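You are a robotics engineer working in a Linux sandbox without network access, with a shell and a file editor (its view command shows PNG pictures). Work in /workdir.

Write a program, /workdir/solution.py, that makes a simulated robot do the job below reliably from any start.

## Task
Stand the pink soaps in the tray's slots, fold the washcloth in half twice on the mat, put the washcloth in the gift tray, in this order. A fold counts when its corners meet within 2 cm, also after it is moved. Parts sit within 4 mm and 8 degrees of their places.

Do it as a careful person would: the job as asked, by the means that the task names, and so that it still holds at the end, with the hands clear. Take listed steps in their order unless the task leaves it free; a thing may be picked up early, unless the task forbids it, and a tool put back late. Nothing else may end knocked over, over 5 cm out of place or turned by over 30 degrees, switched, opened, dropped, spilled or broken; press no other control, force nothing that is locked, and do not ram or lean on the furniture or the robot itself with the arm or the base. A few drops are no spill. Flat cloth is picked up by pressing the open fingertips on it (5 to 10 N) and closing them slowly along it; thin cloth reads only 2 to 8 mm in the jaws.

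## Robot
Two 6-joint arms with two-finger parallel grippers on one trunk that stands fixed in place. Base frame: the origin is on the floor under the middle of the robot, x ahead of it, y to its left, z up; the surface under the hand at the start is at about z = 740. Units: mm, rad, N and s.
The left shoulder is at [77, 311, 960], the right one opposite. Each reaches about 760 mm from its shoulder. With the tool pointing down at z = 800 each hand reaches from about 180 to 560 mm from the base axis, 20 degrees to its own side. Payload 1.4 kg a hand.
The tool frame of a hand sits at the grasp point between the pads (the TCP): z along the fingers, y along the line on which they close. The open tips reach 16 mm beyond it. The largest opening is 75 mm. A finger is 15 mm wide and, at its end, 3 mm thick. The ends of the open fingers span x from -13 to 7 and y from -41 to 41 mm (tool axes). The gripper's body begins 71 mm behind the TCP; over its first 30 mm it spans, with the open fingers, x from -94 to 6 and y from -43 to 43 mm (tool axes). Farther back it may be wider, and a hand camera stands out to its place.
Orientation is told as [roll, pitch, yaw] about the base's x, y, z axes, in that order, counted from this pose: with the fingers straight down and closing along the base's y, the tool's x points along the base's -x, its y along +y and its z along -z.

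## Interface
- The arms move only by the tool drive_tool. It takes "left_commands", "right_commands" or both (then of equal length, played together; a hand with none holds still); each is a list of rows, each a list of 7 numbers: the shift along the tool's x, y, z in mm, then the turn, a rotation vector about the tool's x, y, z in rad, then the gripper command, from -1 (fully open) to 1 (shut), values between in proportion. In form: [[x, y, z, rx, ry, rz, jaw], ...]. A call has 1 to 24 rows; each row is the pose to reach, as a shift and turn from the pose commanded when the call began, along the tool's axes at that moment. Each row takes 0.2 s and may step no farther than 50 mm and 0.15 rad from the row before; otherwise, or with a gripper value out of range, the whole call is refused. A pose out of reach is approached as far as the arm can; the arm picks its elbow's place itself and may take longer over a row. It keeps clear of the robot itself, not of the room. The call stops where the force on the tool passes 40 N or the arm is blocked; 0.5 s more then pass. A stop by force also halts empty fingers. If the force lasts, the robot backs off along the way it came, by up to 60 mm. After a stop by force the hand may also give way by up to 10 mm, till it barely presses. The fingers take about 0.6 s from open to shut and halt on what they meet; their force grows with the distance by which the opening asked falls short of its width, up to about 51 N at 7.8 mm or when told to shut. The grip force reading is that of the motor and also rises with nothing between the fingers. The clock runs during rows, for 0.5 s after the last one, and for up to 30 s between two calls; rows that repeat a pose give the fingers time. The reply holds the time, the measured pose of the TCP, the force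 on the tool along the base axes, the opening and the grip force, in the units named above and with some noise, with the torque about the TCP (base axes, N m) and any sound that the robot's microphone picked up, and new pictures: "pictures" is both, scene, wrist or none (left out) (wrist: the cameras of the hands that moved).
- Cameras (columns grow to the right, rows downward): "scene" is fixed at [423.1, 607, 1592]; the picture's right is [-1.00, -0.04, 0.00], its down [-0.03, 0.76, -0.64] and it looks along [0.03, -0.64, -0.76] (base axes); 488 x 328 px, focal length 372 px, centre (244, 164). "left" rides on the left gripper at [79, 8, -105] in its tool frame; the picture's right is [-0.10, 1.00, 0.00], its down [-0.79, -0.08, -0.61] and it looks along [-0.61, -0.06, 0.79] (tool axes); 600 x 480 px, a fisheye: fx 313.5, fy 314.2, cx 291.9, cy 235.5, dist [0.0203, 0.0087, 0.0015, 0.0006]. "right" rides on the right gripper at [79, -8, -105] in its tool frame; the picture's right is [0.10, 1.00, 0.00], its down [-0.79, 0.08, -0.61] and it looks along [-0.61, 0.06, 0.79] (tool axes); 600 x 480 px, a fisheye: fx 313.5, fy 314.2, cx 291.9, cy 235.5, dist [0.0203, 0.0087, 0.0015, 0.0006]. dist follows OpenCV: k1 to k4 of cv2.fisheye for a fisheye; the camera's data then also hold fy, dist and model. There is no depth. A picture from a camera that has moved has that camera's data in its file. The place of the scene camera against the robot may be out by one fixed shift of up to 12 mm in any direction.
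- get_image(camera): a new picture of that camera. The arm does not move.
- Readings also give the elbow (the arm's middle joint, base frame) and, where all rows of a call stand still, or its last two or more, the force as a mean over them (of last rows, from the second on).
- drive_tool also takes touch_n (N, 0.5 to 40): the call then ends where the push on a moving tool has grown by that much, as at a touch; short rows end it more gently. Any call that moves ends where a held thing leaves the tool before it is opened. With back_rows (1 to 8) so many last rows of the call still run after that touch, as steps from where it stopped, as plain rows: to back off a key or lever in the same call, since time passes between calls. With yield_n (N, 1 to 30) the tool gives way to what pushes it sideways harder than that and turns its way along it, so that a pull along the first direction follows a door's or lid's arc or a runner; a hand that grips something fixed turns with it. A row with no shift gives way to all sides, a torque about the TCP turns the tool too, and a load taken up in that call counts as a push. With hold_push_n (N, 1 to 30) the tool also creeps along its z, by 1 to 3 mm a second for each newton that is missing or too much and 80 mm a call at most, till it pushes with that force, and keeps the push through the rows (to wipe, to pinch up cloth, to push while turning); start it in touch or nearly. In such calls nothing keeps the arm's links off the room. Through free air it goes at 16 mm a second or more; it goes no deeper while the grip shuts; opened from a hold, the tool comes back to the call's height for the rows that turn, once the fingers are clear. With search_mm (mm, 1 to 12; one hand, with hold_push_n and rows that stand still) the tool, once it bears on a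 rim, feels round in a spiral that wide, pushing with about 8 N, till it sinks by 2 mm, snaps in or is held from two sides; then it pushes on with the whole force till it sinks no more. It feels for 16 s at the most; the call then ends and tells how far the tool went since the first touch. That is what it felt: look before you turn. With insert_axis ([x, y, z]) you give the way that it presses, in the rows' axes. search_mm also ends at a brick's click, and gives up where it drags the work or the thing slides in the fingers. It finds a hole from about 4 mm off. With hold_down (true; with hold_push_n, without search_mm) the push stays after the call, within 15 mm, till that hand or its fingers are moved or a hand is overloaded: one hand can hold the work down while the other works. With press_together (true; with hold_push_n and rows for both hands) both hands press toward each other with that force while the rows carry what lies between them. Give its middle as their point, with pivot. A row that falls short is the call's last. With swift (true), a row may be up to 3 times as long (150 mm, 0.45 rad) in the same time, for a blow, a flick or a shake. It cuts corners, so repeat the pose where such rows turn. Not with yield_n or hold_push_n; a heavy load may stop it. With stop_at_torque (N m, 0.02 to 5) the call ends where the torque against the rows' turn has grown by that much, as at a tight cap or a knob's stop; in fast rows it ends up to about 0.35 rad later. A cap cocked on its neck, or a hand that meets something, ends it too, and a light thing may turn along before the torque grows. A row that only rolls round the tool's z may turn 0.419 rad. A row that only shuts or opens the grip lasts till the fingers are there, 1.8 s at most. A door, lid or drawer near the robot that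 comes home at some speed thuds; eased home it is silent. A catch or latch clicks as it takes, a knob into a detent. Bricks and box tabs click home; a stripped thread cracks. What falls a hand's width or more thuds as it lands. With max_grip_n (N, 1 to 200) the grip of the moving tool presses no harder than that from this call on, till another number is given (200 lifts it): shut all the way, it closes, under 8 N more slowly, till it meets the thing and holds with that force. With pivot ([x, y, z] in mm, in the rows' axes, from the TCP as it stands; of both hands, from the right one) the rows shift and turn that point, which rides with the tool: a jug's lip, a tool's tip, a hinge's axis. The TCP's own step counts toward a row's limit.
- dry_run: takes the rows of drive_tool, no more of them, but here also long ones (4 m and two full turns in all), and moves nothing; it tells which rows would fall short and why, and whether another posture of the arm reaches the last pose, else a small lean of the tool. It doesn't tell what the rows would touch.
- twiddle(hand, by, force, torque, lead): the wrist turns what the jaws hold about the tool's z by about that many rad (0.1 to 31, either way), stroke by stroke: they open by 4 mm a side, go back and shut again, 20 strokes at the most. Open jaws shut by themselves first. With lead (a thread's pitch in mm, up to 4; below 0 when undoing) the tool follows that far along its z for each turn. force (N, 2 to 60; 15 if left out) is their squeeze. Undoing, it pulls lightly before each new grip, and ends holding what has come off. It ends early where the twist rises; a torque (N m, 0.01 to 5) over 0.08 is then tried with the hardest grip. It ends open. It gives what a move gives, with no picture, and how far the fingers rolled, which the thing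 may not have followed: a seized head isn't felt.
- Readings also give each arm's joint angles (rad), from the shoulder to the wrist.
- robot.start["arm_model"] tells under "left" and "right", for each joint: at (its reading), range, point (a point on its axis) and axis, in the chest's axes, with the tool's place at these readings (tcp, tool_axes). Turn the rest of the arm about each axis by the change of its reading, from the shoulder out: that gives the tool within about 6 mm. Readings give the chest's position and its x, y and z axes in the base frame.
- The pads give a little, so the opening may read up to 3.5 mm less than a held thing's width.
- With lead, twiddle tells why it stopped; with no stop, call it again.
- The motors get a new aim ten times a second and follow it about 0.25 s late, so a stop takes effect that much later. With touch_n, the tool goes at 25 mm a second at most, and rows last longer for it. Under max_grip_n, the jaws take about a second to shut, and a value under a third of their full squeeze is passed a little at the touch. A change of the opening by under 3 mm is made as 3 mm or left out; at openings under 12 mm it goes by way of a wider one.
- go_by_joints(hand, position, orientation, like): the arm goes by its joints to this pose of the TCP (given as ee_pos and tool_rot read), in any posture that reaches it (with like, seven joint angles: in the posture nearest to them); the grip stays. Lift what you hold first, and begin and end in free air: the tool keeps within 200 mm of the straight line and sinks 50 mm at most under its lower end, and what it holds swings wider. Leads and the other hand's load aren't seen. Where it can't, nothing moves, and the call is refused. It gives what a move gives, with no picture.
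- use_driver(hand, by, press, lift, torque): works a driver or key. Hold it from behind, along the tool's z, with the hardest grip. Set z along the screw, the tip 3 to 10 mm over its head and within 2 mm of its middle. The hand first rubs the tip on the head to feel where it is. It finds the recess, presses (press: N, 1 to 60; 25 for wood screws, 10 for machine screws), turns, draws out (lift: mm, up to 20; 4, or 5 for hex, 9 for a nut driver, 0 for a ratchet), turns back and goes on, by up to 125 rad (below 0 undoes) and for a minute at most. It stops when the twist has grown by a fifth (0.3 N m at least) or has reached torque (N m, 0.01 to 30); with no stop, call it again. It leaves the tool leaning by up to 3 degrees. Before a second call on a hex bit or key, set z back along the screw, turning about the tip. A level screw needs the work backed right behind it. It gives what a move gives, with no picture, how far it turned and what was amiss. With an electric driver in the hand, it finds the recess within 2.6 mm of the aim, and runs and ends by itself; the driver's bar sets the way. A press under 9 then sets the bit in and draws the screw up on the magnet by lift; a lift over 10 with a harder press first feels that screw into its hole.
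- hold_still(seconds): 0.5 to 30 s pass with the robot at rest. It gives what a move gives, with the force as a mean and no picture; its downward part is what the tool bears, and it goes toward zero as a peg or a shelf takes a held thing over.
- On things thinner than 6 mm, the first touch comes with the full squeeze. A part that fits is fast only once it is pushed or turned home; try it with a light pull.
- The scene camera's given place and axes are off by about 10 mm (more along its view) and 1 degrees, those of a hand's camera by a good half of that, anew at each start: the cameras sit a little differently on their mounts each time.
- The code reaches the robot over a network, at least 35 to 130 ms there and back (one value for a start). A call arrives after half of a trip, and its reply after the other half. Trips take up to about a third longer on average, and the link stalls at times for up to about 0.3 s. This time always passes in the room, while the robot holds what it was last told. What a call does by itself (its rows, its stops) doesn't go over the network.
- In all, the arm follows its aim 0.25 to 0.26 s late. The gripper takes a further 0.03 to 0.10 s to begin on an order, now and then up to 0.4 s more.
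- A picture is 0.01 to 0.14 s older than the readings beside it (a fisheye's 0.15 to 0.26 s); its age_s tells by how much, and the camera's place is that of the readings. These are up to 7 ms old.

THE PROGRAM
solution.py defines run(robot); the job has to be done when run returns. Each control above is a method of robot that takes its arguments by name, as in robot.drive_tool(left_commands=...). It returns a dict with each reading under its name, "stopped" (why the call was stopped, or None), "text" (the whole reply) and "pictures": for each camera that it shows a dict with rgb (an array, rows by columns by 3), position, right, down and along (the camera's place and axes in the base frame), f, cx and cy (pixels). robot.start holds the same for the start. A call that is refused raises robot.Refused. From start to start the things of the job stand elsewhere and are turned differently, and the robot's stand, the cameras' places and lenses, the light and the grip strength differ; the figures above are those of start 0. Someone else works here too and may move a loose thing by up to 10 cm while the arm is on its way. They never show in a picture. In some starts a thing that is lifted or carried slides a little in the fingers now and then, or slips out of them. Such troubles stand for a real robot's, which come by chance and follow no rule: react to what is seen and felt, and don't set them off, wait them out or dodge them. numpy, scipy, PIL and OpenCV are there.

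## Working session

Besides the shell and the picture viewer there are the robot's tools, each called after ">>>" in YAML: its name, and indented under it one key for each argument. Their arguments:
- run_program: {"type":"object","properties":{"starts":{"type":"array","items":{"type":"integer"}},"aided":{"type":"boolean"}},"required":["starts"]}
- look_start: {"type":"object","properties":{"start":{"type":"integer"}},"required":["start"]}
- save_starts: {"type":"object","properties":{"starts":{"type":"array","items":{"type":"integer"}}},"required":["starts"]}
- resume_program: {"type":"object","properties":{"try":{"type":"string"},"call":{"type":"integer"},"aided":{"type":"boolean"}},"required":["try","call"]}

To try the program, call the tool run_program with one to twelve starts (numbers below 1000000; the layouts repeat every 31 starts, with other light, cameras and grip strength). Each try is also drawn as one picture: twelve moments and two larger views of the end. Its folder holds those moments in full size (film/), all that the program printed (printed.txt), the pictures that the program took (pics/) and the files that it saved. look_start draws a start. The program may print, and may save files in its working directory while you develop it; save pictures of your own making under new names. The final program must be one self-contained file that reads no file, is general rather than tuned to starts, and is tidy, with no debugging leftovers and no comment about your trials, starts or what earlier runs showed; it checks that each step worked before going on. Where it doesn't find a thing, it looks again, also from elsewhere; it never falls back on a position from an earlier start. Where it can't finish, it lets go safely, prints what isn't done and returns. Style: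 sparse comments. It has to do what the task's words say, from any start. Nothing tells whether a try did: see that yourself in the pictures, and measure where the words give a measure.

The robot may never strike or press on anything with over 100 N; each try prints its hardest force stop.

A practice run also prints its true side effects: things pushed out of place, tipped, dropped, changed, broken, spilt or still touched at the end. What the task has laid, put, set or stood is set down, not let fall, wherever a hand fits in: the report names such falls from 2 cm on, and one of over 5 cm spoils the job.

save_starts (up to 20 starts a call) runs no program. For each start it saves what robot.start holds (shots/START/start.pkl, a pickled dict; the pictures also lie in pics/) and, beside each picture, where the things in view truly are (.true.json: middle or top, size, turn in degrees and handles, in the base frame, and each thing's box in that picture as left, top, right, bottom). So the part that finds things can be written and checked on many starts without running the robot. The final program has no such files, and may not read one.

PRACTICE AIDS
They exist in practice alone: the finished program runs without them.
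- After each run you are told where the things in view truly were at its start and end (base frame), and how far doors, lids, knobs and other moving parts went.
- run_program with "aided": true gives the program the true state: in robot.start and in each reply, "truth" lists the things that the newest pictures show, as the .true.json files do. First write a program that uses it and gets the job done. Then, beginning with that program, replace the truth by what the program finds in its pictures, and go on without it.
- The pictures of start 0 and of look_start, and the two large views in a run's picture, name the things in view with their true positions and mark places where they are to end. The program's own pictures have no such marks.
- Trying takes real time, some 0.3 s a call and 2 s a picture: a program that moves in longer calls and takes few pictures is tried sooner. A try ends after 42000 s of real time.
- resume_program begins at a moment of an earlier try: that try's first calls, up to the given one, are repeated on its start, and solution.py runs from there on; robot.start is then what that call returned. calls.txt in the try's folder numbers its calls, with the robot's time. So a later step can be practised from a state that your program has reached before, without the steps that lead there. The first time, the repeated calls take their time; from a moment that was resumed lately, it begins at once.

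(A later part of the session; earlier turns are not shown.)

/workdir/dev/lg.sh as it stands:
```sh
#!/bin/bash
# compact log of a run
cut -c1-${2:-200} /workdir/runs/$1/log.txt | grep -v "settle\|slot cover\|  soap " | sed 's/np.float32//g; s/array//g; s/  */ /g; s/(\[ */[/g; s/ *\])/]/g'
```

```bash
cd /workdir; dev/lg.sh 039_start1 | tail -8; echo; dev/lg.sh 039_start2 230 | sed -n '/SOAPS DONE/,$p'; echo;  dev/lg.sh 039_start5 230 | sed -n '/SOAPS DONE/,$p'
```

```text
[80 141s] PICK slot 1 1.16 left [545.17 210.77 768.12 -28.8 ] 24.00 50.00
[83 150s] hover [-1.35 0.42 -0. 0.02 -0. -1.81] 95 154 0.88
[86 156s] gripped 23.70 [ 0.84 -0.88 1.75 0.02 0.26 -0.24]
[87 158s] PLACE [ 566.73 -107.01 775.55 -74.99] True
[89 162s] held [-1.15 0.97 0. 0.09 -0.02 -0.05] 57 SLID [ 1.93 0.58 -10.04 0.16 6.22 -0.06] 129
[89 162s] slot (0, 0) [-2.71 -1.11 2.46 0.67 0.14 -0.01] 210 271
[94 171s] entering [ 0.18 -0.76 15.94 0.06 0.16 -0.03] [0.4 0.2 1.8]
[96 174s] TROUBLE row 4 steps farther than a row can; nothing moved

[165 312s] SOAPS DONE
[173 326s] look right [378.81 -6.55] 29464 True [0.78 1.04 2.25 2.65 3.16] C (408,-22,3) (483,-106,3) (275,-17,3) (400,115,4) span 236
[173 326s] plan [421.77 3.28 3.15 -1. 1. ] cost 3.74 2.37 [('left', [[-31.0, 10.0], [-45.0, 40.0]], ('right', [[102.0, 10.0], [75.0, 50.0]]]
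[173 326s] SPREAD [[382.13, 88.92], [296.23, -30.18]]
[179 335s] pressed ([-3.61, 3.18], [-3.72, 3.06, -4.91], np.float64(6.6)) ([-1.59, -1.95], [-0.94, -1.9 , -4.5], np.float64(7.4))
[181 338s] shut (3.1, [0.62, 9.55, 0.58]) (6.7, [-3.14, -0.62, 1.01]) C (408,-22,3) (483,-106,3) (288,-11,6) (390,96,9) span 222
[185 349s] led (2.6, [4.39, -11.93, 12.98]) (4.1, [-2.04, 7.97, 11.74]) C (567,114,3) (540,-160,5) (305,-84,40) (313,99,33) span 344
[196 377s] look right [424.06 -6.09] 72401 True [0.88 0.96 1.04 1.18 3.59] C (-146,111,3) (-118,-163,5) (145,-87,3) (126,129,9) span 380
[196 377s] flat? [424.79 -13.63 3.1 -1. ] [0.36 0.81 1.1 ] [568.66 117.71]
[196 377s] flat? [429.84 -3.42 2.96 -1. ] [1.21 4.29 9.77] [ 540.19 -163.96]
[196 377s] flat? 4.29 -11.34 0.95
[196 377s] plan [421.77 3.28 0. 1. 1. ] cost 0.42 0.40 [('left', [[-48.0, 20.0], [-45.0, 30.0]], ('right', [[41.0, 20.0], [45.0, 30.0]]]
[196 377s] SPREAD [[542.56, 94.4], [520.99, -134.3]]
[202 388s] pressed ([-1.88, 1.57], [-0.45, 2.09, -3.98], np.float64(8.8)) ([-0.72, -1.37], [-1.74, -1.88, -5.33], np.float64(8.3))
[204 390s] shut (2.2, [5.11, 5.46, 1.37]) (3.6, [4.63, -6.18, 0.84]) C (-129,94,6) (-103,-145,10) (142,-87,3) (126,129,9) span 357
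[208 400s] led (2.2, [-0.9 , -2.05, 4.36]) (3.4, [-2.66, -0.07, 2.67]) C (-117,107,17) (-111,-113,20) (146,-138,3) (141,138,9) span 359
[219 422s] look right [407.33 1.6 ] 74050 True [0.69 0.83 1.02 1.31 3.83] C (126,124,17) (128,-128,6) (-146,-138,3) (-142,138,9) span 379
[219 422s] flat? [408.02 -0.63 -0.04 1. ] [0.52 1.62 2.98] [275.96 142.58]
[219 422s] flat? [407.93 4.46 0.03 1. ] [0.3 0.61 0.75] [ 274.73 -137.7 ]
[219 422s] flat? 1.62 -5.28 0.98
[219 422s] plan [381.77 3.14 3.15 -1. 413. 1.89 3.14 -1. 1. ] cost 1.06 0.06 [('left', [[-90.0, 10.0], [-90.0, 10.0]], ('right', [[90.0, 10.0], [90.0, 10.0]]]
[220 422s] FOLD 1 1.00 C (-133,126,17) (-137,-126,6) (136,-138,3) (135,138,9) span 379
[227 435s] pressed ([-0.83, 0.68], [-0.42, 0.01, -1.62], np.float64(10.3)) ([-0.42, 0.5], [-0.74, -0.27, -2.11], np.float64(8.2))
[232 442s] pressed ([-0.43, -0.18], [-0.37, 0.75, -1.65], np.float64(9.7)) ([1.48, -0.23], [-0.44, -0.06, -2.84], np.float64(10.0))
[238 451s] pressed ([0.92, -1.52], [-0.91, -0.37, -1.9], np.float64(8.5)) ([-0.77, 1.11], [-0.64, 0.52, -2.48], np.float64(6.5))
[239 453s] ! ['stopped in row 2 (left hand): the held thing left the tool; the commanded pose is now the measured one']
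[241 454s] shut (4.6, [0.28, -1.06, 2.29]) (5.3, [-2.78, 0.62, 1.81]) C (-127,135,11) (-125,-134,6) (118,-138,3) (115,136,10) span 367
[244 460s] led (4.6, [-1.19, -0.18, -0.62]) (5.0, [-1.38, 0.79, -1.52]) C (-36,140,18) (-35,-136,12) (-33,-135,4) (-27,138,3) span 276
[254 477s] look right [386.41 4.21] 39454 True [0.49 0.73 0.81 0.83 3.95] C (-69,137,19) (-66,-138,12) (-63,-137,4) (-60,136,3) span 275
[254 477s] folded? [384.43 4.2 3.13 -1. ] [0.05 3.02 4.05 2.59] [[-1.0, 1.0], [0.0, 3.0], [2.0, 5.0], [2.0, 3.0]]
[254 477s] plan left cost 0.00 0.00 [('left', [[-0.0, 0.0], [-0.0, 0.0]]]
[255 477s] FOLD 2 C (-65,136,19) (-64,-139,12) (-61,-138,4) (-56,135,3) span 275
[261 489s] pressed ([-0.57, 0.16], [-0.35, 1.46, -3.41], np.float64(8.3))
[263 491s] shut (8.2, [-0.69, 8.49, 3.47]) C (-58,123,14) (-65,-130,13) (-61,-138,4) (-51,115,3) span 261
[266 495s] led (7.0, [-1.22, 0.69, -0.53]) C (-59,-70,36) (-65,-130,13) (-61,-138,4) (-50,-75,24) span 68
[277 517s] look right [385.16 -64.64] 19568 True [0.77 0.99 1.15 1.47 3.96] C (-61,-76,21) (-65,-61,11) (-61,-69,3) (-55,-48,31) span 28
[277 517s] folded? [383.55 -62.85 3.18 -1. ] [0.11 0. 0.95 5.92] [[-2.0, 1.0], [-1.0, 1.0], [-0.0, 4.0], [1.0, 9.0]]
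[285 528s] tray [ 488.23 -310.39 741.47 -11.56] 392 485 [0, 1, 2, 3]
[286 535s] plan [ 454.92 -303.58 1.37 -1. ] cost 0.00 0.00 [('right', [[2.0, 0.0], [-102.0, 0.0]]]
[287 535s] STOW C (-58,-80,21) (-63,-65,11) (-59,-73,3) (-54,-52,31) span 28
[292 542s] pressed ([-0.53, -1.47], [-0.88, -1.59, -3.88], np.float64(9.8))
[294 544s] shut (12.7, [0.07, -11.22, 5.83]) C (-55,-39,26) (-57,-41,6) (-50,-51,4) (-47,-27,57) span 23
[298 553s] led (10.6, [3.7 , 2.36, 5.74]) C (-23,-286,37) (-16,-285,17) (-10,-271,10) (-28,-284,67) span 22
[307 566s] look right [ 462.78 -298.23] 18754 True [1.32 1.61 1.62 1.67 2.4 ] C (-62,-57,19) (-69,-40,12) (-60,-56,7) (-58,-41,34) span 19
[307 566s] folded? [ 463.48 -299.15 1.45 -1. ] [-0.2 0. -0.75 -0.47] [[-1.0, 5.0], [-2.0, 1.0], [-7.0, 4.0], [-2.0, 4.0]]
[308 566s] CLOTH DONE C (-62,-57,19) (-69,-40,12) (-60,-56,7) (-58,-41,34) span 19

[204 375s] SOAPS DONE
[213 390s] look right [405.88 58.97] 30220 True [0.92 1.69 2.25 2.35 3.09] C (467,55,3) (489,-45,3) (289,39,0) (407,186,4) span 245
[213 390s] plan [463.09 53.32 0. 1. 1. ] cost 0.43 0.37 [('left', [[-21.0, 10.0], [-45.0, 30.0]], ('right', [[28.0, 20.0], [45.0, 30.0]]]
[213 390s] plan [463.09 53.32 0. 1. 1. ] cost 2.71 0.90 [('left', [[9.0, 0.0], [-15.0, 20.0]], ('right', [[83.0, 30.0], [45.0, 30.0]]]
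[213 390s] SPREAD [[394.53, 155.5], [472.35, -27.38]]
[219 400s] pressed ([-3.93, 1.83], [-5.06, 2.78, -7.46], np.float64(6.2)) ([0.18, -1.09], [-1.72, -1.19, -5.23], np.float64(9.6))
[221 402s] shut (4.0, [-2.05, 5.5 , -0.73]) (4.8, [3.84, -7.71, 1.96]) C (475,54,3) (480,-40,2) (289,39,0) (398,161,10) span 217
[225 411s] led (4.0, [1.06, -0.83, 7.17]) (4.8, [-1.54, -1.73, 4.09]) C (464,9,3) (595,-49,7) (377,35,28) (581,163,27) span 241
[235 428s] look left [498.72 47.05] 34314 True [0.68 0.88 2.36 3.09 3.1 ] C (1,-44,3) (133,-114,3) (-90,-20,5) (125,104,42) span 248
[235 428s] flat? [598.98 39.34 0.21 1. ] [ 4.62 19.75 30. ] [435.81 145.75]
[235 428s] flat? [587.21 49.57 -0.42 1. ] [ 1.31 29.99 30. ] [405.16 -19.75]
[235 428s] flat? 29.99 -22.11 0.45
[235 428s] plan [463.09 53.32 0. 1. -1. ] cost 2.71 1.76 [('left', [[-60.0, 30.0], [75.0, 0.0]], ('right', [[94.0, 10.0], [45.0, 30.0]]]
[235 428s] SPREAD [[578.15, 147.23], [405.31, 34.19]]
[241 439s] pressed ([-0.59, 1.08], [-1.44, 2.15, -6.59], np.float64(8.1)) ([-3.08, -0.9], [-2.35, -1.69, -3.77], np.float64(7.5))
[243 441s] shut (2.8, [7.99, 5.23, 0.15]) (2.5, [-13.01, -1.3 , -0.86]) C (1,-44,2) (133,-114,3) (-71,-17,12) (119,114,32) span 230
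[248 454s] led (2.5, [-2.21, -2.06, -2.86]) (2.5, [-1.65, 0.2 , 4.16]) C (-109,137,8) (-142,-138,5) (112,-111,26) (110,107,41) span 351
[259 478s] look left [463.07 46.68] 72642 True [0.66 0.81 0.96 1.11 3.94] C (-109,137,8) (-142,-138,5) (133,-135,5) (151,113,3) span 386
[259 478s] flat? [473.66 42.35 -0.06 1. ] [0.83 2.21 4.11] [345.14 188.75]
[259 478s] flat? [459.55 49.44 -0.02 1. ] [0.24 0.57 1.32] [319.29 -85.76]
[259 478s] flat? 2.21 -6.18 0.96
[259 478s] plan [463.09 53.32 0. 1. 469.81 45.76 -0.1 1. 1. ] cost 0.68 0.15 [('left', [[-95.0, 10.0], [-90.0, 10.0]], ('right', [[85.0, 20.0], [90.0, 20.0]]]
[260 478s] FOLD 1 1.00 C (-130,132,8) (-135,-145,5) (138,-114,5) (131,135,3) span 386
[267 492s] pressed ([0. , -0.15], [-0.73, -0.36, -2.35], np.float64(8.0)) ([-0.44, -0.21], [-0.84, -0.66, -3.28], np.float64(7.8))
[269 499s] shut (7.8, [-0.46, -0.24, 0.12]) (5.8, [-0.51, 0.03, -0.13]) C (-116,132,8) (-118,-142,5) (128,-125,4) (126,138,3) span 371
[272 505s] led (4.0, [2.48, -0.68, 2.23]) (5.0, [0.9 , -0.9 , 5.56]) C (-69,133,14) (-42,-140,11) (-55,-135,3) (-80,140,5) span 282
[283 523s] look left [468.04 48.11] 39542 True [1.23 1.24 1.58 2.04 2.1 ] C (-49,131,15) (-50,-143,11) (-61,-137,3) (-59,139,5) span 282
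[283 523s] folded? [469.65 48.11 -0.01 1. ] [-0.03 4.44 4.73 1.48] [[-2.0, 2.0], [-6.0, 6.0], [1.0, 7.0], [1.0, 3.0]]
[283 523s] plan left cost 0.06 0.03 [('left', [[-0.0, 10.0], [-0.0, 10.0]]]
[284 523s] FOLD 2 C (-57,134,15) (-56,-139,11) (-67,-134,3) (-67,142,5) span 282
[289 529s] pressed ([-4.19, 1.91], [-4.06, 1.84, -6.91], np.float64(6.9))
[293 534s] pressed ([-0.25, 0.34], [-4.27, 2.17, -6.26], np.float64(7.6))
[295 536s] shut (7.8, [0.68, 11.12, 0.41]) C (-42,142,19) (-59,-127,11) (-69,-127,3) (-50,144,14) span 271
[298 540s] led (7.5, [0.92, 3.39, 1.61]) C (-48,-54,45) (-59,-127,11) (-69,-127,3) (-56,-54,42) span 75
[309 561s] look right [468.37 -18.04] 19732 True [0.77 0.83 0.96 2.12 3.89] C (-61,-74,16) (-59,-58,10) (-69,-58,3) (-70,-61,22) span 18
[309 561s] folded? [470.59 -16.09 0.04 1. ] [0.02 0.17 4.27 4.38] [[-2.0, 1.0], [-3.0, 1.0], [3.0, 5.0], [3.0, 5.0]]
[318 576s] tray [ 491.45 -282.98 742.2 -80.18] 331 449 [0, 1, 2, 3]
[319 580s] plan [ 485.65 -249.47 -1.4 1. ] cost 0.03 0.03 [('right', [[2.0, 10.0], [-80.0, 10.0]]]
[320 580s] STOW C (-66,-74,16) (-63,-58,10) (-73,-57,3) (-74,-60,22) span 18
[325 587s] pressed ([-2.91, -1.73], [-2.47, -2.03, -5.57], np.float64(10.4))
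[327 589s] shut (12.2, [-1.67, -14.03, 4.94]) C (-38,-60,18) (-49,-52,17) (-65,-57,4) (-60,-49,59) span 27
[331 597s] led (10.2, [0.62, 0.63, 8.07]) C (-54,-207,27) (-49,-197,30) (-60,-189,12) (-42,-177,72) span 33
[340 610s] look right [ 493.07 -237.88] 19231 True [0.83 1.04 1.76 1.96 3.82] C (-64,-68,15) (-64,-53,14) (-73,-52,8) (-72,-56,25) span 19
[340 610s] folded? [ 494.55 -237.94 -1.42 1. ] [-0.08 0.08 -0.64 5.31] [[-1.0, 2.0], [-1.0, 1.0], [-4.0, 2.0], [-1.0, 11.0]]
[341 610s] CLOTH DONE C (-64,-68,15) (-64,-53,14) (-73,-52,8) (-72,-56,25) span 19
```

```bash
cd /workdir && tail -5 runs/039_start1/calls.txt | cut -c1-900; echo; dev/lg.sh 039_start5 200 | sed -n '1,/SOAPS DONE/p' | tail -n +3
```

```text
92 167.7 s drive_tool
93 169.5 s drive_tool
94 170.9 s drive_tool
95 172.3 s drive_tool
96 173.9 s drive_tool

[53 85s] tray [ 491.43 -284.74 742.45 -80.01] 867 1094 []
[62 99s] PICK slot 3 1.34 right [335.59 258.59 767.16 92.21] 24.00 40.00
[65 109s] hover [ 5.45 -0.12 0.16 0.01 -0. 0.6 ] 141 214 0.99
[68 115s] gripped 23.50 [ 3.82 1.5 3.97 -0.09 0.32 0.28]
[69 117s] PLACE [ 581.61 -364.07 775. -80.01] True
[72 124s] held [-1.24 0.21 -0.28 -0.11 -0.01 -0.32] 104 SLID [ 2.05 0.38 -4.99 -0.13 11.06 -0.24] 155
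[72 124s] slot (0, 0) [ 0.59 1.67 1.53 0.34 -0.24 -0.24] 266 270
[77 133s] entering [ 0.51 0.39 19.34 0.27 -0.52 -0.06] [-1.4 -0.3 2.7]
[78 135s] seated [ 1.94 -1.32 5.21 -0.28 -0.86 -0.05] [6.1 1.4 5.6]
[81 138s] PICK slot 2 2.48 left [482.37 263.3 767.77 -4.26] 24.00 5.00
[84 146s] hover [-2.2 -1.11 -0.39 -0.08 -0.03 -0.42] 187 214 1.00
[87 152s] gripped 23.50 [ 2.03 -0.97 1.47 -0.21 0.3 0.07]
[88 153s] PLACE [ 353.83 -107.19 769. -150. ] False
[91 159s] held [-1.18 -0.53 -0.14 -0.04 -0.01 0.11] 70 SLID [-1.35 -0.78 -3.88 -0.13 -3.13 0.08] 126
[93 162s] stood [ 1.52 -3.19 2.15 -0.43 -0.32 -0.07]
[95 166s] PICK slot 2 0.31 right [ 350.92 -105.19 769. 29.93] 24.00 20.00
[99 176s] hover [ 1.45 -0.12 -0.04 -0.06 -0.01 0.33] 177 214 1.00
[102 182s] gripped 23.50 [ 1.55 -0.57 1.45 0.4 0.48 0.24]
[103 183s] PLACE [ 532.37 -372.74 775.08 -80.01] True
[105 188s] held [-0.06 0.21 -0.12 0.02 0.03 -0.13] 133 [-0.13 0.19 -0.01 0.02 0.55 -0.12] 135
[105 188s] slot (0, 0) [ 0.31 -0.15 -1.08 -0. -0.2 -0.21] 182 210
[107 191s] entering [-0.7 -0.4 11.51 -0.05 0.3 -0.23] [ 0.6 -0.8 0.4]
[108 192s] seated [-1.12 -0.39 0.17 0. 0.18 -0.16] [ 0.1 -1.1 5.8]
[111 196s] PICK slot 1 2.53 left [403.84 245.66 767.98 87.46] 24.00 5.00
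[114 204s] hover [-1.27 -1.87 -0.25 -0.01 -0.03 0.43] 128 214 0.88
[117 210s] gripped 23.50 [ 0.81 1.32 2.27 -0.28 0.16 -0.01]
[118 211s] PLACE [ 353.83 -107.19 769. -150. ] False
[121 220s] held [-2.19 -0.52 -0.21 0.01 0.01 0.11] 64 SLID [-2.4 -0.75 -3.96 -0.19 -2.98 0.06] 109
[123 223s] stood [ 0.78 -0.98 2.82 -0.17 -0.33 0.16]
[125 226s] PICK slot 1 0.36 right [ 352.66 -106.73 769. -149.84] 54.00 0.00
[129 237s] hover [-0.41 -0.6 -0.22 0.03 -0.06 0.08] 204 214 0.96
[132 243s] gripped 53.50 [ 0.81 -0.62 4. 0.28 0.03 0.16]
[133 244s] PLACE [ 483.13 -381.42 775.16 -80.01] True
[135 249s] held [-0.28 0.98 -2.85 0.05 -0.06 -0.02] 93 SLID [-0.63 2.82 -7.36 0.16 -0.03 0.05] 146
[135 249s] slot (0, 0) [-0.1 -1.05 0.58 -0.06 0.31 0.14] 180 225
[137 252s] entering [-0.52 0.25 11.05 0.02 0.08 0.01] [ 0.3 -0.2 1.5]
[138 253s] seated [-0.56 0.88 -1.76 0.39 0.07 -0. ] [-2.4 0.3 3.3]
[141 256s] PICK slot 0 2.60 left [573.65 304.1 768.47 10.2 ] 24.00 15.00
[144 263s] hover [ 0.4 0.02 -0.15 -0. -0.01 0.59] 131 214 0.98
[147 269s] gripped 23.50 [ 2.61 -0.24 4.4 0.21 0.32 -0.14]
[148 271s] ! ['stopped in row 5 (left hand): the held thing left the tool; the commanded pose is now the measured one']
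[149 273s] SURPRISE a soap slipped out of the fingers
[157 285s] tray [ 491.44 -283.82 742.72 -79.62] 385 568 [1, 2, 3]
[166 301s] PICK slot 0 2.56 left [571.57 300.28 766.74 10.39] 24.00 10.00
[168 308s] hover [ 3.09 0.24 0.03 0.06 -0.01 0.33] 158 214 0.98
[172 316s] gripped 23.50 [-4.87 -1.11 -4.61 -0.14 -0.69 -0.03]
[173 318s] PLACE [ 353.83 -107.19 769. 0. ] False
[175 322s] held [-1.58 0.71 1.4 0.26 -0.02 0.12] 113 [-2.11 0.85 1.91 0.23 -1.03 0.12] 126
[177 324s] stood [-3.39 1.76 0.11 0.64 0.4 -0.34]
[179 328s] PICK slot 0 0.36 right [ 350.44 -105.42 769. -0.34] 54.00 0.00
[182 337s] hover [ 0.42 0.89 0.21 -0.05 -0.07 0.24] 166 214 0.95
[185 343s] gripped 53.50 [-0.15 0.34 0.77 -0.16 0.23 -0.26]
[186 345s] PLACE [ 434.71 -389.7 775.22 -79.62] True
[188 348s] held [-0.64 -1.11 -0.55 -0.14 0.02 -0.07] 153 [-0.57 -1.29 -0.34 -0.08 0.02 -0.07] 155
[188 348s] slot (0, 0) [ 1.39 -1.33 -0.24 0.06 0.14 -0.58] 132 161
[191 353s] entering [-0.7 0.21 12.54 -0.02 -0.09 0.06] [-1.1 -1.6 1.5]
[192 355s] seated [-1.37 0.42 -0.42 0.16 -0.14 0.14] [ 2.1 -1.3 1.8]
[203 370s] tray [ 490.32 -283.84 743.3 -79.91] 223 454 [0, 1, 2, 3]
[204 375s] SOAPS DONE
```

```bash
cd /workdir && dev/lg.sh 039_start3 170 | tail -n +3 | head -90
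```

```text
[54 85s] tray [ 543.3 -296.56 741.62 121.69] 597 1041 []
[63 101s] PICK slot 0 0.49 right [396.24 189.14 765.79 65.57] 24.00 30.00
[66 115s] hover [ 1.11 -0.45 0.3 -0. 0.01 0.93] 151 214 0.99
[69 120s] gripped 23.70 [ 5.7 0.96 3.56 -0.05 0.93 0.18]
[70 122s] PLACE [ 557.58 -176.82 772.36 -58.31] True
[72 127s] held [-1.53 0.1 1.72 -0.19 -0.01 0.04] 98 [-2.66 0.03 2.86 -0.17 -1.25 0.01] 108
[72 127s] slot (0, 0) [ 1.07 0.91 1.05 -0.25 -0.7 -0.11] 282 312
[74 131s] entering [ 0.24 -0.17 11.65 -0.04 -0.03 -0.21] [ 0.1 -0.7 1.6]
[75 132s] seated [ 1.04 -0.72 0.18 -0.11 -0.24 -0.3 ] [-1.5 0.1 5.9]
[78 136s] PICK slot 1 2.40 left [516.79 167.17 767.13 4.75] 24.00 15.00
[81 143s] hover [ 0.5 1.27 -0.33 0.01 -0.01 -0.06] 149 214 1.00
[84 149s] gripped 23.70 [ 1.33 0.43 2.57 -0.2 0.19 -0.14]
[85 151s] ! ['stopped in row 5 (left hand): the held thing left the tool; the commanded pose is now the measured one']
[86 152s] SURPRISE a soap slipped out of the fingers
[94 164s] tray [ 542.92 -295.71 742.69 122.58] 489 769 [0]
[103 180s] PICK slot 1 2.75 left [ 597.92 158.58 768.02 -132.51] 54.00 25.00
[105 187s] hover [-2.29 0.08 -1.31 0.02 0.03 -0.29] 176 214 0.95
[108 193s] gripped 53.60 [ 0.74 -0.07 1.77 0.05 0.07 -0.13]
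[109 195s] PLACE [ 353.98 -161.24 769. 180. ] False
[111 198s] held [ 1.46 0.01 -1.17 -0.02 0.14 0. ] 189 [ 1.47 0.09 -1.23 -0.02 0.14 0. ] 191
[113 201s] stood [ 3.18 -3.03 -0.63 -1.11 -0.39 -0.32]
[115 204s] PICK slot 1 0.16 right [ 350.8 -158.21 769. -0.31] 24.00 0.00
[118 212s] hover [ 1.95 2.42 -0.36 0.02 -0.04 0.68] 209 214 1.00
[122 220s] gripped 23.70 [ 1.89 -0.59 1.02 -0.06 0.15 -0.04]
[123 222s] PLACE [ 513.37 -202.99 774.52 -57.42] True
[125 224s] held [ 0.46 -0.16 -2.01 -0.15 -0.1 -0.01] 138 [ 0.77 -0.16 -2.59 -0.15 0.02 0.01] 140
[125 224s] slot (0, 0) [-0.2 1.48 -0.15 -0.24 -0.04 -0.91] 213 248
[129 232s] entering [ 0.21 -0.48 12.05 -0.14 0.1 0.13] [4. 0.2 0.9]
[130 233s] seated [ 0.47 -0.73 0.48 -0.02 -0.06 0.1 ] [1.1 0.4 3.7]
[133 236s] PICK slot 2 1.20 left [672.75 190.36 768.79 -13.41] 24.00 50.00
[136 244s] hover [3.34 2.37 0.15 0.06 0. 2.05] 125 214 1.00
[140 252s] gripped 23.70 [ 3.07 -0.41 0.17 -0.14 0.54 -0.19]
[141 253s] PLACE [ 471.24 -229.91 774.58 -57.42] True
[143 257s] held [-0.85 -0.46 0. -0.03 -0.01 0.02] 55 SLID [ -1.05 -0.38 -10.88 0.05 5.67 0.02] 178
[143 257s] slot (0, 0) [ 0.72 2.28 -1.33 -0.28 -0.39 -1.15] 179 257
[147 264s] entering [-0.2 -0.49 14.03 0.14 -0.01 0.02] [ 0.7 -0.9 1. ]
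[148 266s] seated [ 0.09 -0.93 1.07 0.32 -0.48 -0.08] [1. 0.8 3.3]
[151 269s] PICK slot 3 3.96 left [525.92 199.75 751.2 8.51] 54.00 50.00
[154 277s] hover [-3.72 0.45 1.92 0.02 0.34 0. ] 193 214 1.00
[158 283s] SURPRISE the fingers met something on the way to a soap
[166 295s] tray [ 543.26 -297.48 741.13 122. ] 338 493 [0, 1, 2]
[175 313s] PICK slot 3 4.54 left [526.46 199.77 749.77 7.78] 54.00 50.00
[178 324s] hover [-4.1 -0.21 1.55 0.02 0.02 0. ] 199 214 1.00
[181 329s] SURPRISE the fingers met something on the way to a soap
[190 346s] tray [ 544.22 -297.26 740.67 121.52] 311 607 [0, 1, 2]
[200 362s] PICK slot 3 3.70 left [524.49 201.2 751.84 7. ] 54.00 50.00
[203 373s] hover [-2. 0.67 -0.22 0.02 -0.78 0. ] 189 214 1.00
[207 379s] SURPRISE the fingers met something on the way to a soap
[216 395s] tray [ 543.61 -295.46 742.37 121.36] 396 558 [0, 1, 2]
[225 411s] PICK slot 3 4.03 left [526.68 200.26 751.01 7.08] 54.00 50.00
[228 421s] hover [-5.38 0.33 0.95 0.02 -1.24 0. ] 191 214 1.00
[231 426s] SURPRISE the fingers met something on the way to a soap
[240 445s] tray [ 542.59 -296.32 740.66 121.99] 410 631 [0, 1, 2]
[249 465s] PICK slot 3 4.09 left [526.66 200.27 750.89 7.68] 54.00 50.00
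[252 475s] hover [-4.04 0.46 0.95 0.01 -0.65 0. ] 196 214 1.00
[255 480s] SURPRISE the fingers met something on the way to a soap
[264 497s] tray [ 544.18 -294.98 741.47 121.31] 435 627 [0, 1, 2]
[273 513s] PICK slot 3 3.70 left [525.72 201.1 751.83 8.72] 54.00 50.00
[276 523s] hover [-3.14 0.63 0.25 0.01 0.45 0. ] 192 214 1.00
[280 529s] SURPRISE the fingers met something on the way to a soap
[289 549s] tray [ 543.67 -296.05 740.11 122.15] 364 611 [0, 1, 2]
[298 566s] PICK slot 3 3.77 left [524.8 202.81 751.67 8.12] 54.00 50.00
[301 576s] hover [-2.91 0.59 -1.51 0.01 0.4 0.01] 156 214 1.00
[304 581s] SURPRISE the fingers met something on the way to a soap
[313 600s] tray [ 543.46 -295.91 740.63 122.05] 397 645 [0, 1, 2]
[322 617s] PICK slot 3 3.56 left [527. 198.21 752.2 9.11] 54.00 50.00
[324 623s] hover [-4.08 0.75 -1.79 -0. 0.08 0.01] 151 210 1.00
[327 628s] SURPRISE the fingers met something on the way to a soap
[336 646s] tray [ 542.66 -295.71 742.42 121.71] 356 609 [0, 1, 2]
[345 664s] PICK slot 3 3.70 left [528.34 194.3 751.84 10.9 ] 54.00 50.00
[347 670s] hover [-3.47 0.66 -1.11 0.01 0.35 -0. ] 167 214 1.00
[350 675s] SURPRISE the fingers met something on the way to a soap
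[359 692s] tray [ 542.7 -295.34 743.64 121.94] 390 616 [0, 1, 2]
[368 705s] PICK slot 3 4.53 left [531.43 187.24 749.77 9.04] 54.00 50.00
[371 717s] hover [-5.11 0.29 3.07 0. -2.03 0. ] 198 214 1.00
[374 722s] SURPRISE the fingers met something on the way to a soap
[383 738s] tray [ 542.41 -295.06 740.7 121.63] 434 627 [0, 1, 2]
[392 753s] PICK slot 3 3.79 left [532.51 182.79 751.62 8.3 ] 54.00 50.00
[395 764s] hover [-4.74 0.93 2.71 0. -2.37 -0. ] 158 214 1.00
[398 769s] SURPRISE the fingers met something on the way to a soap
[407 790s] tray [ 542.92 -296.05 742.29 121.79] 373 617 [0, 1, 2]
[417 811s] PICK slot 3 3.53 left [533.4 182.59 752.28 10.34] 54.00 50.00
[419 817s] hover [-4.92 0.73 -0.58 -0. 1.09 0. ] 143 200 1.00
[422 821s] SURPRISE the fingers met something on the way to a soap
[431 839s] tray [ 543.56 -296.49 740.42 122. ] 465 625 [0, 1, 2]
[440 854s] PICK slot 3 3.62 left [533.29 176.32 752.07 6.75] 54.00 50.00
[443 866s] hover [-3.29 0.76 0.36 -0.01 -1.56 0. ] 150 211 1.00
[446 871s] SURPRISE the fingers met something on the way to a soap
[455 888s] tray [ 543.49 -294.58 741.39 122.22] 380 609 [0, 1, 2]
[464 904s] PICK slot 3 3.90 left [534.61 172.57 751.35 7.2 ] 54.00 50.00
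```

```bash
cd /workdir && cat src/b_vision.py
```

```text
# ---------------------------------------------------------------- pictures

def sample(image, pixels):
    pixels = np.asarray(pixels, np.float32)
    shape = pixels.shape[:-1]
    out = cv2.remap(image, pixels.reshape(-1, shape[-1], 2), None, cv2.INTER_LINEAR,
                    borderMode=cv2.BORDER_CONSTANT, borderValue=0)
    return out.reshape(shape + image.shape[2:])


def disc(radius):
    return cv2.getStructuringElement(cv2.MORPH_ELLIPSE, (2 * int(radius) + 1,) * 2)


def ramp(x, low, high):
    return np.clip((x - low) / (high - low), 0, 1).astype(np.float32)


def given_pose(picture):
    axes = np.array([picture["right"], picture["down"], picture["along"]], float).T
    return np.array(picture["position"], float), rot(rotvec(axes))


class Grid:
    """A level raster over the table, indexed by x and then y."""

    def __init__(self, centre, half, step):
        self.step = step
        self.origin = np.asarray(centre[:2], float) - half
        self.shape = tuple(np.round(2 * np.broadcast_to(half, 2) / step).astype(int) + 1)
        self.xy = self.origin + step * np.moveaxis(np.indices(self.shape), 0, -1)

    def points(self, z):
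        return np.dstack([self.xy, np.broadcast_to(float(z), self.shape)])

    def place(self, index):
        return self.origin + self.step * np.asarray(index, float)

    def read(self, image, points):
        index = (np.asarray(points)[..., :2] - self.origin) / self.step
        return sample(image.astype(np.float32), np.atleast_2d(index[..., ::-1])).reshape(index.shape[:-1])

    def box(self, pose, half):
        local = to_local(pose, self.points(pose[0][2]))
        return (np.abs(local[..., :2]) <= half[:2]).all(-1)


class Heap:
    """Something shapeless that covers the marked cells of a grid up to a height."""

    def __init__(self, grid, mask, top):
        self.grid, self.mask, self.top = grid, mask, top
        self.distance = ndimage.distance_transform_edt(~mask) * grid.step if mask.any() else np.full(grid.shape, 1e3)

    def gap(self, points):
        index = np.clip(np.round((points[..., :2] - self.grid.origin) / self.grid.step).astype(int), 0, np.array(self.grid.shape) - 1)
        beside, above = self.distance[index[..., 0], index[..., 1]], points[..., 2] - self.top
        return np.where(beside > 0, np.hypot(beside, np.maximum(above, 0)), above)


class View:
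    """A picture with its camera's pose. red and blue are log colour ratios against green, zero on the table."""

    def __init__(self, picture, pose, white=None, hidden=None):
        self.pose = pose
        self.focal = np.array([picture["f"], picture.get("fy", picture["f"])], float)
        self.centre = np.array([picture["cx"], picture["cy"]], float)
        self.dist = picture.get("dist")
        rgb = picture["rgb"].astype(np.float32)
        smooth = np.log(cv2.GaussianBlur(rgb, (0, 0), 0.8) + 2)
        chroma = smooth[..., [0, 2]] - smooth[..., 1:2]
        self.rgb = cv2.GaussianBlur(rgb, (0, 0), 0.5)
        self.grey = self.rgb.mean(2)
        self.level = np.percentile(self.grey, 85)
        self.white = self.table_colour(chroma) if white is None else white
        self.red, self.blue = np.moveaxis((chroma - self.white).astype(np.float32), 2, 0)
        self.open = np.ones_like(self.grey) if hidden is None else (~hidden).astype(np.float32)
        self.open[self.grey < 0.06 * self.level] = 0
        self.lit = ramp(self.grey, 0.1 * self.level, 0.2 * self.level)

    def unmasked(self):
        view = copy.copy(self)
        view.open = np.ones_like(self.open)
        return view

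    def table_colour(self, chroma):
        pixels = self.project(Grid((500, -50), np.array([250, 450]), 8).points(TABLE_Z))
        grey, colour = sample(self.grey, pixels).ravel(), sample(chroma, pixels).reshape(-1, 2)
        plain = (grey > 5) & (colour[:, 1] > -0.35) & (colour[:, 0] - colour[:, 1] < 0.45)
        return np.median(colour[plain & (grey >= np.percentile(grey[plain], 60))], axis=0)

    def bend(self, angle):
        k, s = self.dist, angle * angle
        return 1 + s * (k[0] + s * (k[1] + s * (k[2] + s * k[3])))

    def project(self, points):
        X = to_local(self.pose, points)
        if self.dist is None:
            return X[..., :2] / np.maximum(X[..., 2:], 1e-3) * self.focal + self.centre
        radius = norm(X[..., :2]) + 1e-9
        angle = np.arctan2(radius, X[..., 2])
        return X[..., :2] * (angle * self.bend(angle) / radius)[..., None] * self.focal + self.centre

    def rays(self, pixels):
        m = (np.asarray(pixels, float) - self.centre) / self.focal
        radius = norm(m) + 1e-9
        angle = np.arctan(radius)
        if self.dist is not None:
            for _ in range(8):
                angle = radius / self.bend(angle)
        local = np.concatenate([m * (np.sin(angle) / radius)[..., None], np.cos(angle)[..., None]], -1)
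        return local @ self.pose[1].T

    def on_plane(self, pixels, z):
        rays = self.rays(pixels)
        return self.pose[0] + rays * ((z - self.pose[0][2]) / np.minimum(rays[..., 2], -1e-3))[..., None]

    def look_up(self, image, points):
        return sample(image, self.project(points))

    def sees(self, points):
        return self.look_up(self.open, points) > 0.9

    def wood(self):
        hue = -self.blue / np.maximum(self.red, 0.02)
        return ramp(self.red, 0.1, 0.16) * ramp(hue, 0.8, 1.1) * ramp(-hue, -2.7, -2.3) * self.lit

    def yellow(self):
        return ramp(-self.blue, 0.22, 0.34) * ramp(-self.blue - 2.4 * self.red, -0.04, 0.04) * self.lit

    def green(self):
        return ramp(-self.red, 0.14, 0.22) * self.lit

    def pink(self):
        return ramp(self.red + 0.8 * self.blue, 0.05, 0.13) * ramp(self.red, 0.08, 0.14) * self.lit

    def plain(self):
        return ramp(-np.abs(self.red + 0.02), -0.13, -0.08) * ramp(-np.abs(self.blue), -0.18, -0.12) * self.lit


# ---------------------------------------------------------------- fitting outlines

def outline(corners, step, inset=2.0):
    """Points along a closed outline, and its direction at each."""
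    points, directions = [], []
    for a, b in zip(corners, np.roll(corners, -1, axis=0)):
        length = norm(b - a)
        along = np.linspace(inset, length - inset, max(int(length / step), 2))
        points.append(a + along[:, None] * (b - a) / length)
        directions.append(np.tile((b - a) / length, (len(along), 1)))
    return np.vstack(points), np.vstack(directions)


def level_outline(centre, half, step):
    """Points round a level rectangle, with the direction along it and the one out of it."""
    corners = np.array([[1, -1, 0], [1, 1, 0], [-1, 1, 0], [-1, -1, 0]]) * [half[0], half[1], 0] + centre
    points, along = outline(corners.astype(float), step, 2.5)
    return points, along, np.cross(along, UP)


def mat_model(eye):
    points, along, out = level_outline([0, 0, 0], [MAT_HALF] * 2, 6)
    points[((eye - points) * out).sum(1) > 0, 2] -= 1.5
    return [(points, along, out, is_mat_edge)]


def tray_model(eye, filled=()):
    points, along, out = level_outline([0, 0, TRAY_HEIGHT], TRAY_HALF, 5)
    points[((eye - points) * out).sum(1) > 0, 2] = 0
    slots = [(*level_outline([SLOT_X, y, TRAY_HEIGHT], SLOT_HALF, 3), is_slot_edge) for i, y in enumerate(SLOT_YS) if i not in filled]
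    return [(points, along, out, is_tray_edge)] + slots


def soap_model(eye):
    """The rounded edges between a face that is turned to the eye and one that is not."""
    edges = []
    for axis, a, b in itertools.product(range(3), (-1, 1), (-1, 1)):
        first, second, direction = np.roll(np.eye(3), -axis - 1, axis=0)
        middle = (a * first + b * second) * (SOAP_HALF - SOAP_ROUNDING)
        if (a * first @ (eye - middle) > 0) != (b * second @ (eye - middle) > 0):
            out = unit(np.cross(direction, eye - middle))
            out *= np.sign(out @ (a * first + b * second))
            span = np.arange(3 - SOAP_HALF[axis], SOAP_HALF[axis] - 2.9, 0.75 if axis == 1 else 1.2)[:, None]
            test = is_soap_end if axis == 1 and middle[2] > 0 else is_soap_edge
            edges.append((middle + SOAP_ROUNDING * out + span * direction, 0 * span + direction, 0 * span + out, test))
    return edges


def is_mat_edge(inside, outside):
    ratio = np.log((outside.grey + 1e-3) / (inside.grey + 1e-3))
    return ((ratio > 0.2) & (ratio < 1.0) & (inside.grey > 0.22) & (np.abs(inside.red + 0.06) < 0.07)
            & (np.abs(inside.blue - 0.02) < 0.11) & (np.abs(outside.red) < 0.07) & (np.abs(outside.blue) < 0.12))


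def is_wood(side):
    return (side.red > 0.12) & (side.blue < -0.9 * side.red) & (side.blue > -2.6 * side.red)


def is_tray_edge(inside, outside):
    return is_wood(inside) & (outside.red < 0.09) & (outside.blue > -0.17) & (outside.grey > 0.25)


def is_slot_edge(inside, outside):
    return is_wood(outside) & (inside.red > 0.08) & (inside.blue < -0.6 * inside.red) & (outside.grey > 1.12 * inside.grey)


def is_soap_end(inside, outside):
    """An edge that can't be the border of a pale stripe."""
    soapy = (inside.red > -0.03) & (inside.blue > -0.22) & (inside.grey > 0.15)
    apart = (outside.grey < 0.8 * inside.grey) | (outside.blue < -0.28)
    return soapy & apart & (outside.red + 0.8 * outside.blue < 0.08) & (outside.soap < 0.5)


def is_soap_edge(inside, outside):
    pink_inside, pink_outside = (side.red + 0.8 * side.blue for side in (inside, outside))
    pink = (pink_inside > 0.07) & (inside.grey > 0.15) & (pink_outside < np.maximum(0.06, 0.4 * pink_inside))
    return (pink & (outside.soap < 0.5)) | ((inside.soap > 0.3) & is_soap_end(inside, outside))


class Shades:
    def __init__(self, values):
        self.grey, self.red, self.blue, self.soap = np.moveaxis(values, -1, 0)


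def soap_mask(view, distance):
    """The soaps with their pale stripes filled in, as seen from that far."""
    radius = np.clip(5.5 * view.focal[0] / distance, 2, 16)
    return cv2.morphologyEx(view.pink(), cv2.MORPH_CLOSE, disc(radius))


def trace_edges(view, layers, points, along, out, test, reach):
    """For each model point: the outward normal in the picture, the edge's offset along it, whether one was found."""
    pixels = view.project(points)
    tangent = unit(view.project(points + 0.5 * along) - pixels)
    normal = tangent[:, ::-1] * [1, -1]
    normal *= np.sign(((view.project(points + 0.5 * out) - pixels) * normal).sum(1))[:, None]
    line = pixels[:, None] + np.arange(-reach - 4, reach + 5)[None, :, None] * normal[:, None]
    profile = [sum(sample(layer, line + s * tangent[:, None]) for s in (-1.2, 0, 1.2)) / 3 for layer in layers]
    colour, shades, clear = profile
    slope = norm(colour[:, 4:-2] - colour[:, 2:-4])
    before, here, after = slope[:, :-2], slope[:, 1:-1], slope[:, 2:]
    good = (here >= before) & (here > after) & (here > 0.3 * norm(colour[:, 7:-1] - colour[:, 1:-7]))
    good &= test(Shades(shades[:, 1:-7]), Shades(shades[:, 7:-1])) & (np.minimum(clear[:, 1:-7], clear[:, 7:-1]) > 0.99)
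    offsets = np.arange(-reach, reach + 1)
    merit = good * here * np.exp(-(offsets / reach) ** 2)
    best = (np.arange(len(points)), merit.argmax(1))
    a, b, c = before[best], here[best], after[best]
    offset = offsets[best[1]] + np.clip(0.5 * (a - c) / np.minimum(a - 2 * b + c, -1e-9), -0.5, 0.5)
    return normal, offset, merit[best] > 0, clear[:, reach + 4] > 0.99


class Fit:
    """A model laid onto the edges in some views. The guess is trusted within sigmas along the given axes."""

    def __init__(self, views, model, guess, sigmas, reaches, axes=np.eye(3)):
        self.pose = guess
        turn = np.kron(np.eye(2), axes)
        prior = turn @ np.diag(np.asarray(sigmas, float) ** -2) @ turn.T
        layers = []
        for view in views:
            soap = soap_mask(view, norm(view.pose[0] - guess[0])) if model is soap_model else 0 * view.grey
            layers.append((view.rgb, np.dstack([view.grey / view.level, view.red, view.blue, soap]).astype(np.float32), view.open))
        for reach in reaches:
            rows, offsets = self.measure(views, layers, model, reach)
            drift = np.r_[self.pose[0] - guess[0], rotvec(self.pose[1] @ guess[1].T)]
            step = np.zeros(6)
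            for scale in (reach, reach / 2, reach / 4, reach / 6, reach / 8):
                weights = 1 / (1 + ((offsets - rows @ step) / max(scale, 0.5)) ** 2) / max(reach / 3, 1) ** 2
                self.information = rows.T @ (rows * weights[:, None])
                step = np.linalg.solve(self.information + prior, rows.T @ (weights * offsets) - prior @ drift)
            self.pose = self.pose[0] + step[:3], rot(step[3:]) @ self.pose[1]
        self.support = int((np.abs(offsets - rows @ step) < 1.0).sum())
        self.spread = np.sqrt(np.diag(np.linalg.inv(self.information + prior)))

    def measure(self, views, layers, model, reach):
        rows, offsets, self.in_sight = [], [], 0
        self.marks = []  #dev
        for view, layer in zip(views, layers):
            for points, along, out, test in model(to_local(self.pose, view.pose[0])):
                points, along, out = to_world(self.pose, points), along @ self.pose[1].T, out @ self.pose[1].T
                normal, offset, found, in_sight = trace_edges(view, layer, points, along, out, test, reach)
                pixels = view.project(points)
                slope = np.stack([((view.project(points + 0.1 * e) - pixels) * normal).sum(1) for e in np.eye(3)], 1) / 0.1
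                rows.append(np.hstack([slope, np.cross(points - self.pose[0], slope)])[found])
                offsets.append(offset[found])
                self.in_sight += int(in_sight.sum())
                self.marks.append((view, pixels, pixels + offset[:, None] * normal, found))  #dev
        return np.vstack(rows), np.concatenate(offsets)


# ---------------------------------------------------------------- finding things

WORK_AREA = ((470, -130), np.array([400, 640]))


def match_shape(grid, images, template, radius, turns):
    """The best score at each cell, and the turn that gives it. template(x, y) gives one weight map per image."""
    span = np.arange(-int(radius / grid.step), int(radius / grid.step) + 1) * grid.step
    X, Y = np.meshgrid(span, span, indexing="ij")
    best, best_turn = np.full(grid.shape, -np.inf), np.zeros(grid.shape)
    for turn in turns:
        c, s = np.cos(turn), np.sin(turn)
        weights = template(c * X + s * Y, c * Y - s * X)
        score = sum(cv2.filter2D(image.astype(np.float32), -1, weight.astype(np.float32), borderType=cv2.BORDER_CONSTANT)
                    for image, weight in zip(images, weights))
        best_turn[score > best] = turn
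        best = np.maximum(best, score)
    return best, best_turn


def share(region):
    return region / max(region.sum(), 1)


def box_distance(x, y, half):
    return np.maximum(np.abs(x) - half[0], np.abs(y) - half[1])


def peaks(grid, score, turn, z, count, apart):
    score = score.copy()
    for _ in range(count):
        index = np.unravel_index(score.argmax(), score.shape)
        yield score[index], (at_height(grid.place(index), z), rot_z(turn[index]))
        score[norm(grid.xy - grid.place(index)) < apart] = -np.inf


def find_mat(view):
    """The mat's fit in one view, its x axis leading away from the robot; None if it doesn't show."""
    grid = Grid(*WORK_AREA, 6)
    points = grid.points(MAT_Z)
    plain = view.look_up(view.plain() * view.open, points)
    shade = np.log(np.maximum(view.look_up(view.grey, points), 1) / view.level)
    teal = plain * ramp(-view.look_up(cv2.blur(view.red, (5, 5)), points), 0.015, 0.04) * ramp(shade, -1.6, -1.3)
    bright = plain * ramp(shade, -0.65, -0.3)

    def template(x, y):
        d = box_distance(x, y, [MAT_HALF] * 2)
        inner, outer = share((d < 0) & (d > -20)), share((d > 0) & (d < 20))
        return inner - outer, outer - inner, 2 * share(d < 0)

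    score, turn = match_shape(grid, [teal, bright, view.look_up(view.yellow(), points)], template, 275, np.arange(0, np.pi / 2, 0.05))
    fits = []
    for _, (centre, R) in peaks(grid, score, turn, MAT_Z, 3, 50):
        guess = centre, rot_z(heading(centre) + wrap(heading(R[:, 0]) - heading(centre), np.pi / 2))
        scale = view.focal[0] / norm(view.pose[0] - centre)
        reaches = [max(int(r * scale), 3) for r in (40, 28, 18, 10, 6, 3, 3)]
        fits.append(Fit([view], mat_model, guess, [30, 30, 25, 0.07, 0.07, 0.1], reaches))
    fit = max(fits, key=lambda f: f.support)
    return fit if fit.support >= 70 else None


def find_tray(views, before=None, filled=()):
    """The tray's fit in some views; None if it doesn't show. Filled slots hide which way round it is, so it keeps that."""
    grid = Grid(*WORK_AREA, 5)
    woods, darks, seen = [], [], []
    for view in views:
        wood, top = view.wood(), grid.points(TABLE_Z + TRAY_HEIGHT)
        covered = view.look_up(np.maximum(1 - view.lit * view.open, view.pink()), top)
        seen.append(view.look_up(np.ones_like(wood), top) * (1 - covered))
        woods.append(np.minimum(view.look_up(wood, top), view.look_up(np.maximum(wood, 1 - view.lit), grid.points(TABLE_Z + 3))))
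        shade = np.log(view.look_up(view.grey, top) + 2)
        darks.append(ramp(cv2.morphologyEx(shade, cv2.MORPH_BLACKHAT, disc(4)), 0.1, 0.4) * view.look_up(np.maximum(wood, 1 - view.lit), top))
    total = np.maximum(sum(seen), 1)
    wood = sum(s * (2 * w - 1) for s, w in zip(seen, woods)) / total
    dark = sum(s * d for s, d in zip(seen, darks)) / total

    def template(x, y):
        d = box_distance(x, y, TRAY_HALF)
        slots = np.any([box_distance(x - SLOT_X, y - slot, SLOT_HALF) < 0 for slot in SLOT_YS], axis=0)
        return share(d < 0) - 0.7 * share((d > 0) & (d < 25)), share(slots) - share((d < 0) & (x > 55) & ~slots)

    score, turn = match_shape(grid, [wood, dark], template, 200, np.arange(0, 2 * np.pi, 0.07))
    guesses = [compose(pose, (np.zeros(3), rot_z(flip))) for _, pose in peaks(grid, score, turn, TABLE_Z, 2, 80) for flip in (0, np.pi)]
    guesses = [guess for guess in guesses if not filled or guess[1][:, 0] @ before[1][:, 0] >= 0]
    model = functools.partial(tray_model, filled=filled)
    fit = max((Fit(views, model, guess, [15, 15, 3, 0.015, 0.015, 0.1], (8, 5, 4, 3, 3)) for guess in guesses), key=lambda f: f.support)
    return fit if fit.support >= max(100, 0.3 * fit.in_sight) else None


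def hull(views, masks, points, least=1.5):
    """For each point, the share of the views that see it in which it lies on the mask."""
    seen = sum(view.look_up(view.open, points) for view in views)
    return sum(view.look_up(mask * view.open, points) for view, mask in zip(views, masks)) / np.maximum(seen, least)


def find_heap(views, masks, top):
    grid = Grid(*WORK_AREA, 5)
    mask = (hull(views, masks, grid.points(TABLE_Z + 12), 1) > 0.7).astype(np.uint8)
    return Heap(grid, cv2.morphologyEx(mask, cv2.MORPH_OPEN, disc(2)) > 0, top)


def soap_cover(views, soap):
    """The share of a soap's body that shows as soap in the views."""
    points = to_world(soap, np.array(list(itertools.product((-0.8, -0.3, 0.3, 0.8), repeat=3))) * SOAP_HALF)[None]
    return hull(views, [soap_mask(view, norm(view.pose[0] - soap[0])) for view in views], points, 0.5).mean()


def fit_resting_soap(views, guess, slack, reaches):
    """The fit of a soap that stands or lies level; None unless the views bear it out."""
    fit = Fit(views, soap_model, guess, [slack, slack, 0.4, 0.002, 0.002, slack / 40], reaches)
    snap_fit('soap', fit, 70)  #dev
    fit.cover = soap_cover(views, fit.pose)
    return fit if fit.support >= max(25, 0.2 * fit.in_sight) and fit.cover > 0.7 else None


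def fit_held_soap(view, guess, tool):
    """The fit of a soap in the fingers: where it was, unless the view speaks clearly for a slide."""
    views = [view.unmasked()]
    still = Fit(views, soap_model, guess, [0.7, 0.5, 0.7, 0.003, 0.004, 0.003], (6, 4, 3, 3), tool[1])
    slides = [Fit(views, soap_model, shifted(guess, tool[1][:, 0] * along - drop * UP), [2, 0.5, 2, 0.003, turn, 0.003], (14, 8, 5, 3, 3), tool[1])
              for along, drop in ((0, 0), (-5, 0), (5, 0), (0, 7), (0, 14)) for turn in (0.004, 0.08)]
    slid = max(slides, key=lambda fit: fit.support - 40 * norm(rotvec(fit.pose[1] @ guess[1].T)))
    note('held', diff(still.pose, guess), still.support, 'SLID' * (slid.support > 1.15 * still.support + 6), diff(slid.pose, guess), slid.support)  #dev
    return slid if slid.support > 1.15 * still.support + 6 else still


def find_soaps(views):
    """The poses of the soaps that stand or lie on the bench."""
    grid = Grid(*WORK_AREA, 3)
    masks = [soap_mask(view, 1.15 * (view.pose[0][2] - TABLE_Z)) for view in views]
    low, middle, high = (hull(views, masks, grid.points(z)) ** 2 for z in (748, 760, 786))
    guesses = []
    for tilt, half, images in ((0, SOAP_HALF[:2], (low + middle + high) / 3), (np.pi / 2, SOAP_HALF[::2], (low + middle - high) / 2)):
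        def template(x, y):
            d = box_distance(x, y, half)
            return [share(d < 0) - 0.7 * share((d > 0) & (d < 9))]

        score, turn = match_shape(grid, [images], template, 50, np.arange(0, np.pi, 0.1))
        for value, (centre, R) in peaks(grid, score, turn, TABLE_Z + (12.5 if tilt else 27.5), 8, 26):
            if value > 0.25:
                guesses.append((centre, R @ rot_x(tilt)))
    fits = filter(None, (fit_resting_soap(views, guess, 6, (8, 6, 4, 3, 3)) for guess in guesses))
    soaps = []
    for fit in sorted(fits, key=lambda f: -f.support):
        inside = Box(fit.pose, 0.6 * SOAP_HALF).corners()
        if all(Box(soap, SOAP_HALF).gap(np.vstack([inside, fit.pose[0]])).min() > 0 for soap in soaps):
            soaps.append(fit.pose)
            note('  soap', fit.pose[0], np.degrees(heading(fit.pose[1][:, 0])), abs(fit.pose[1][2, 1]) < 0.7, fit.support, fit.in_sight, fit.cover)  #dev
    return soaps


def fingertips(greys):
    """The pixels of the two open fingertips and the mask of the gripper, from pictures at various poses."""
    grey = np.percentile(greys, 80, axis=0).astype(np.float32)
    local = cv2.GaussianBlur(cv2.dilate(grey, disc(45)), (0, 0), 10)
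    dark = cv2.morphologyEx((grey < 0.5 * np.minimum(local, np.percentile(grey, 70))).astype(np.uint8), cv2.MORPH_OPEN, disc(1))
    labels, _ = ndimage.label(dark)
    height, width = grey.shape
    gripper = labels == np.bincount(labels[-60:, width // 3:2 * width // 3].ravel())[1:].argmax() + 1
    tips = []
    for first, last in ((width // 5, width // 2), (width // 2, 4 * width // 5)):
        top = np.nonzero(gripper[:, first:last].any(1))[0][0]
        rows, columns = np.nonzero(gripper[top:top + 4, first:last])
        tips.append([first + columns.mean(), top + rows.mean()])
    return np.array(tips), gripper
```

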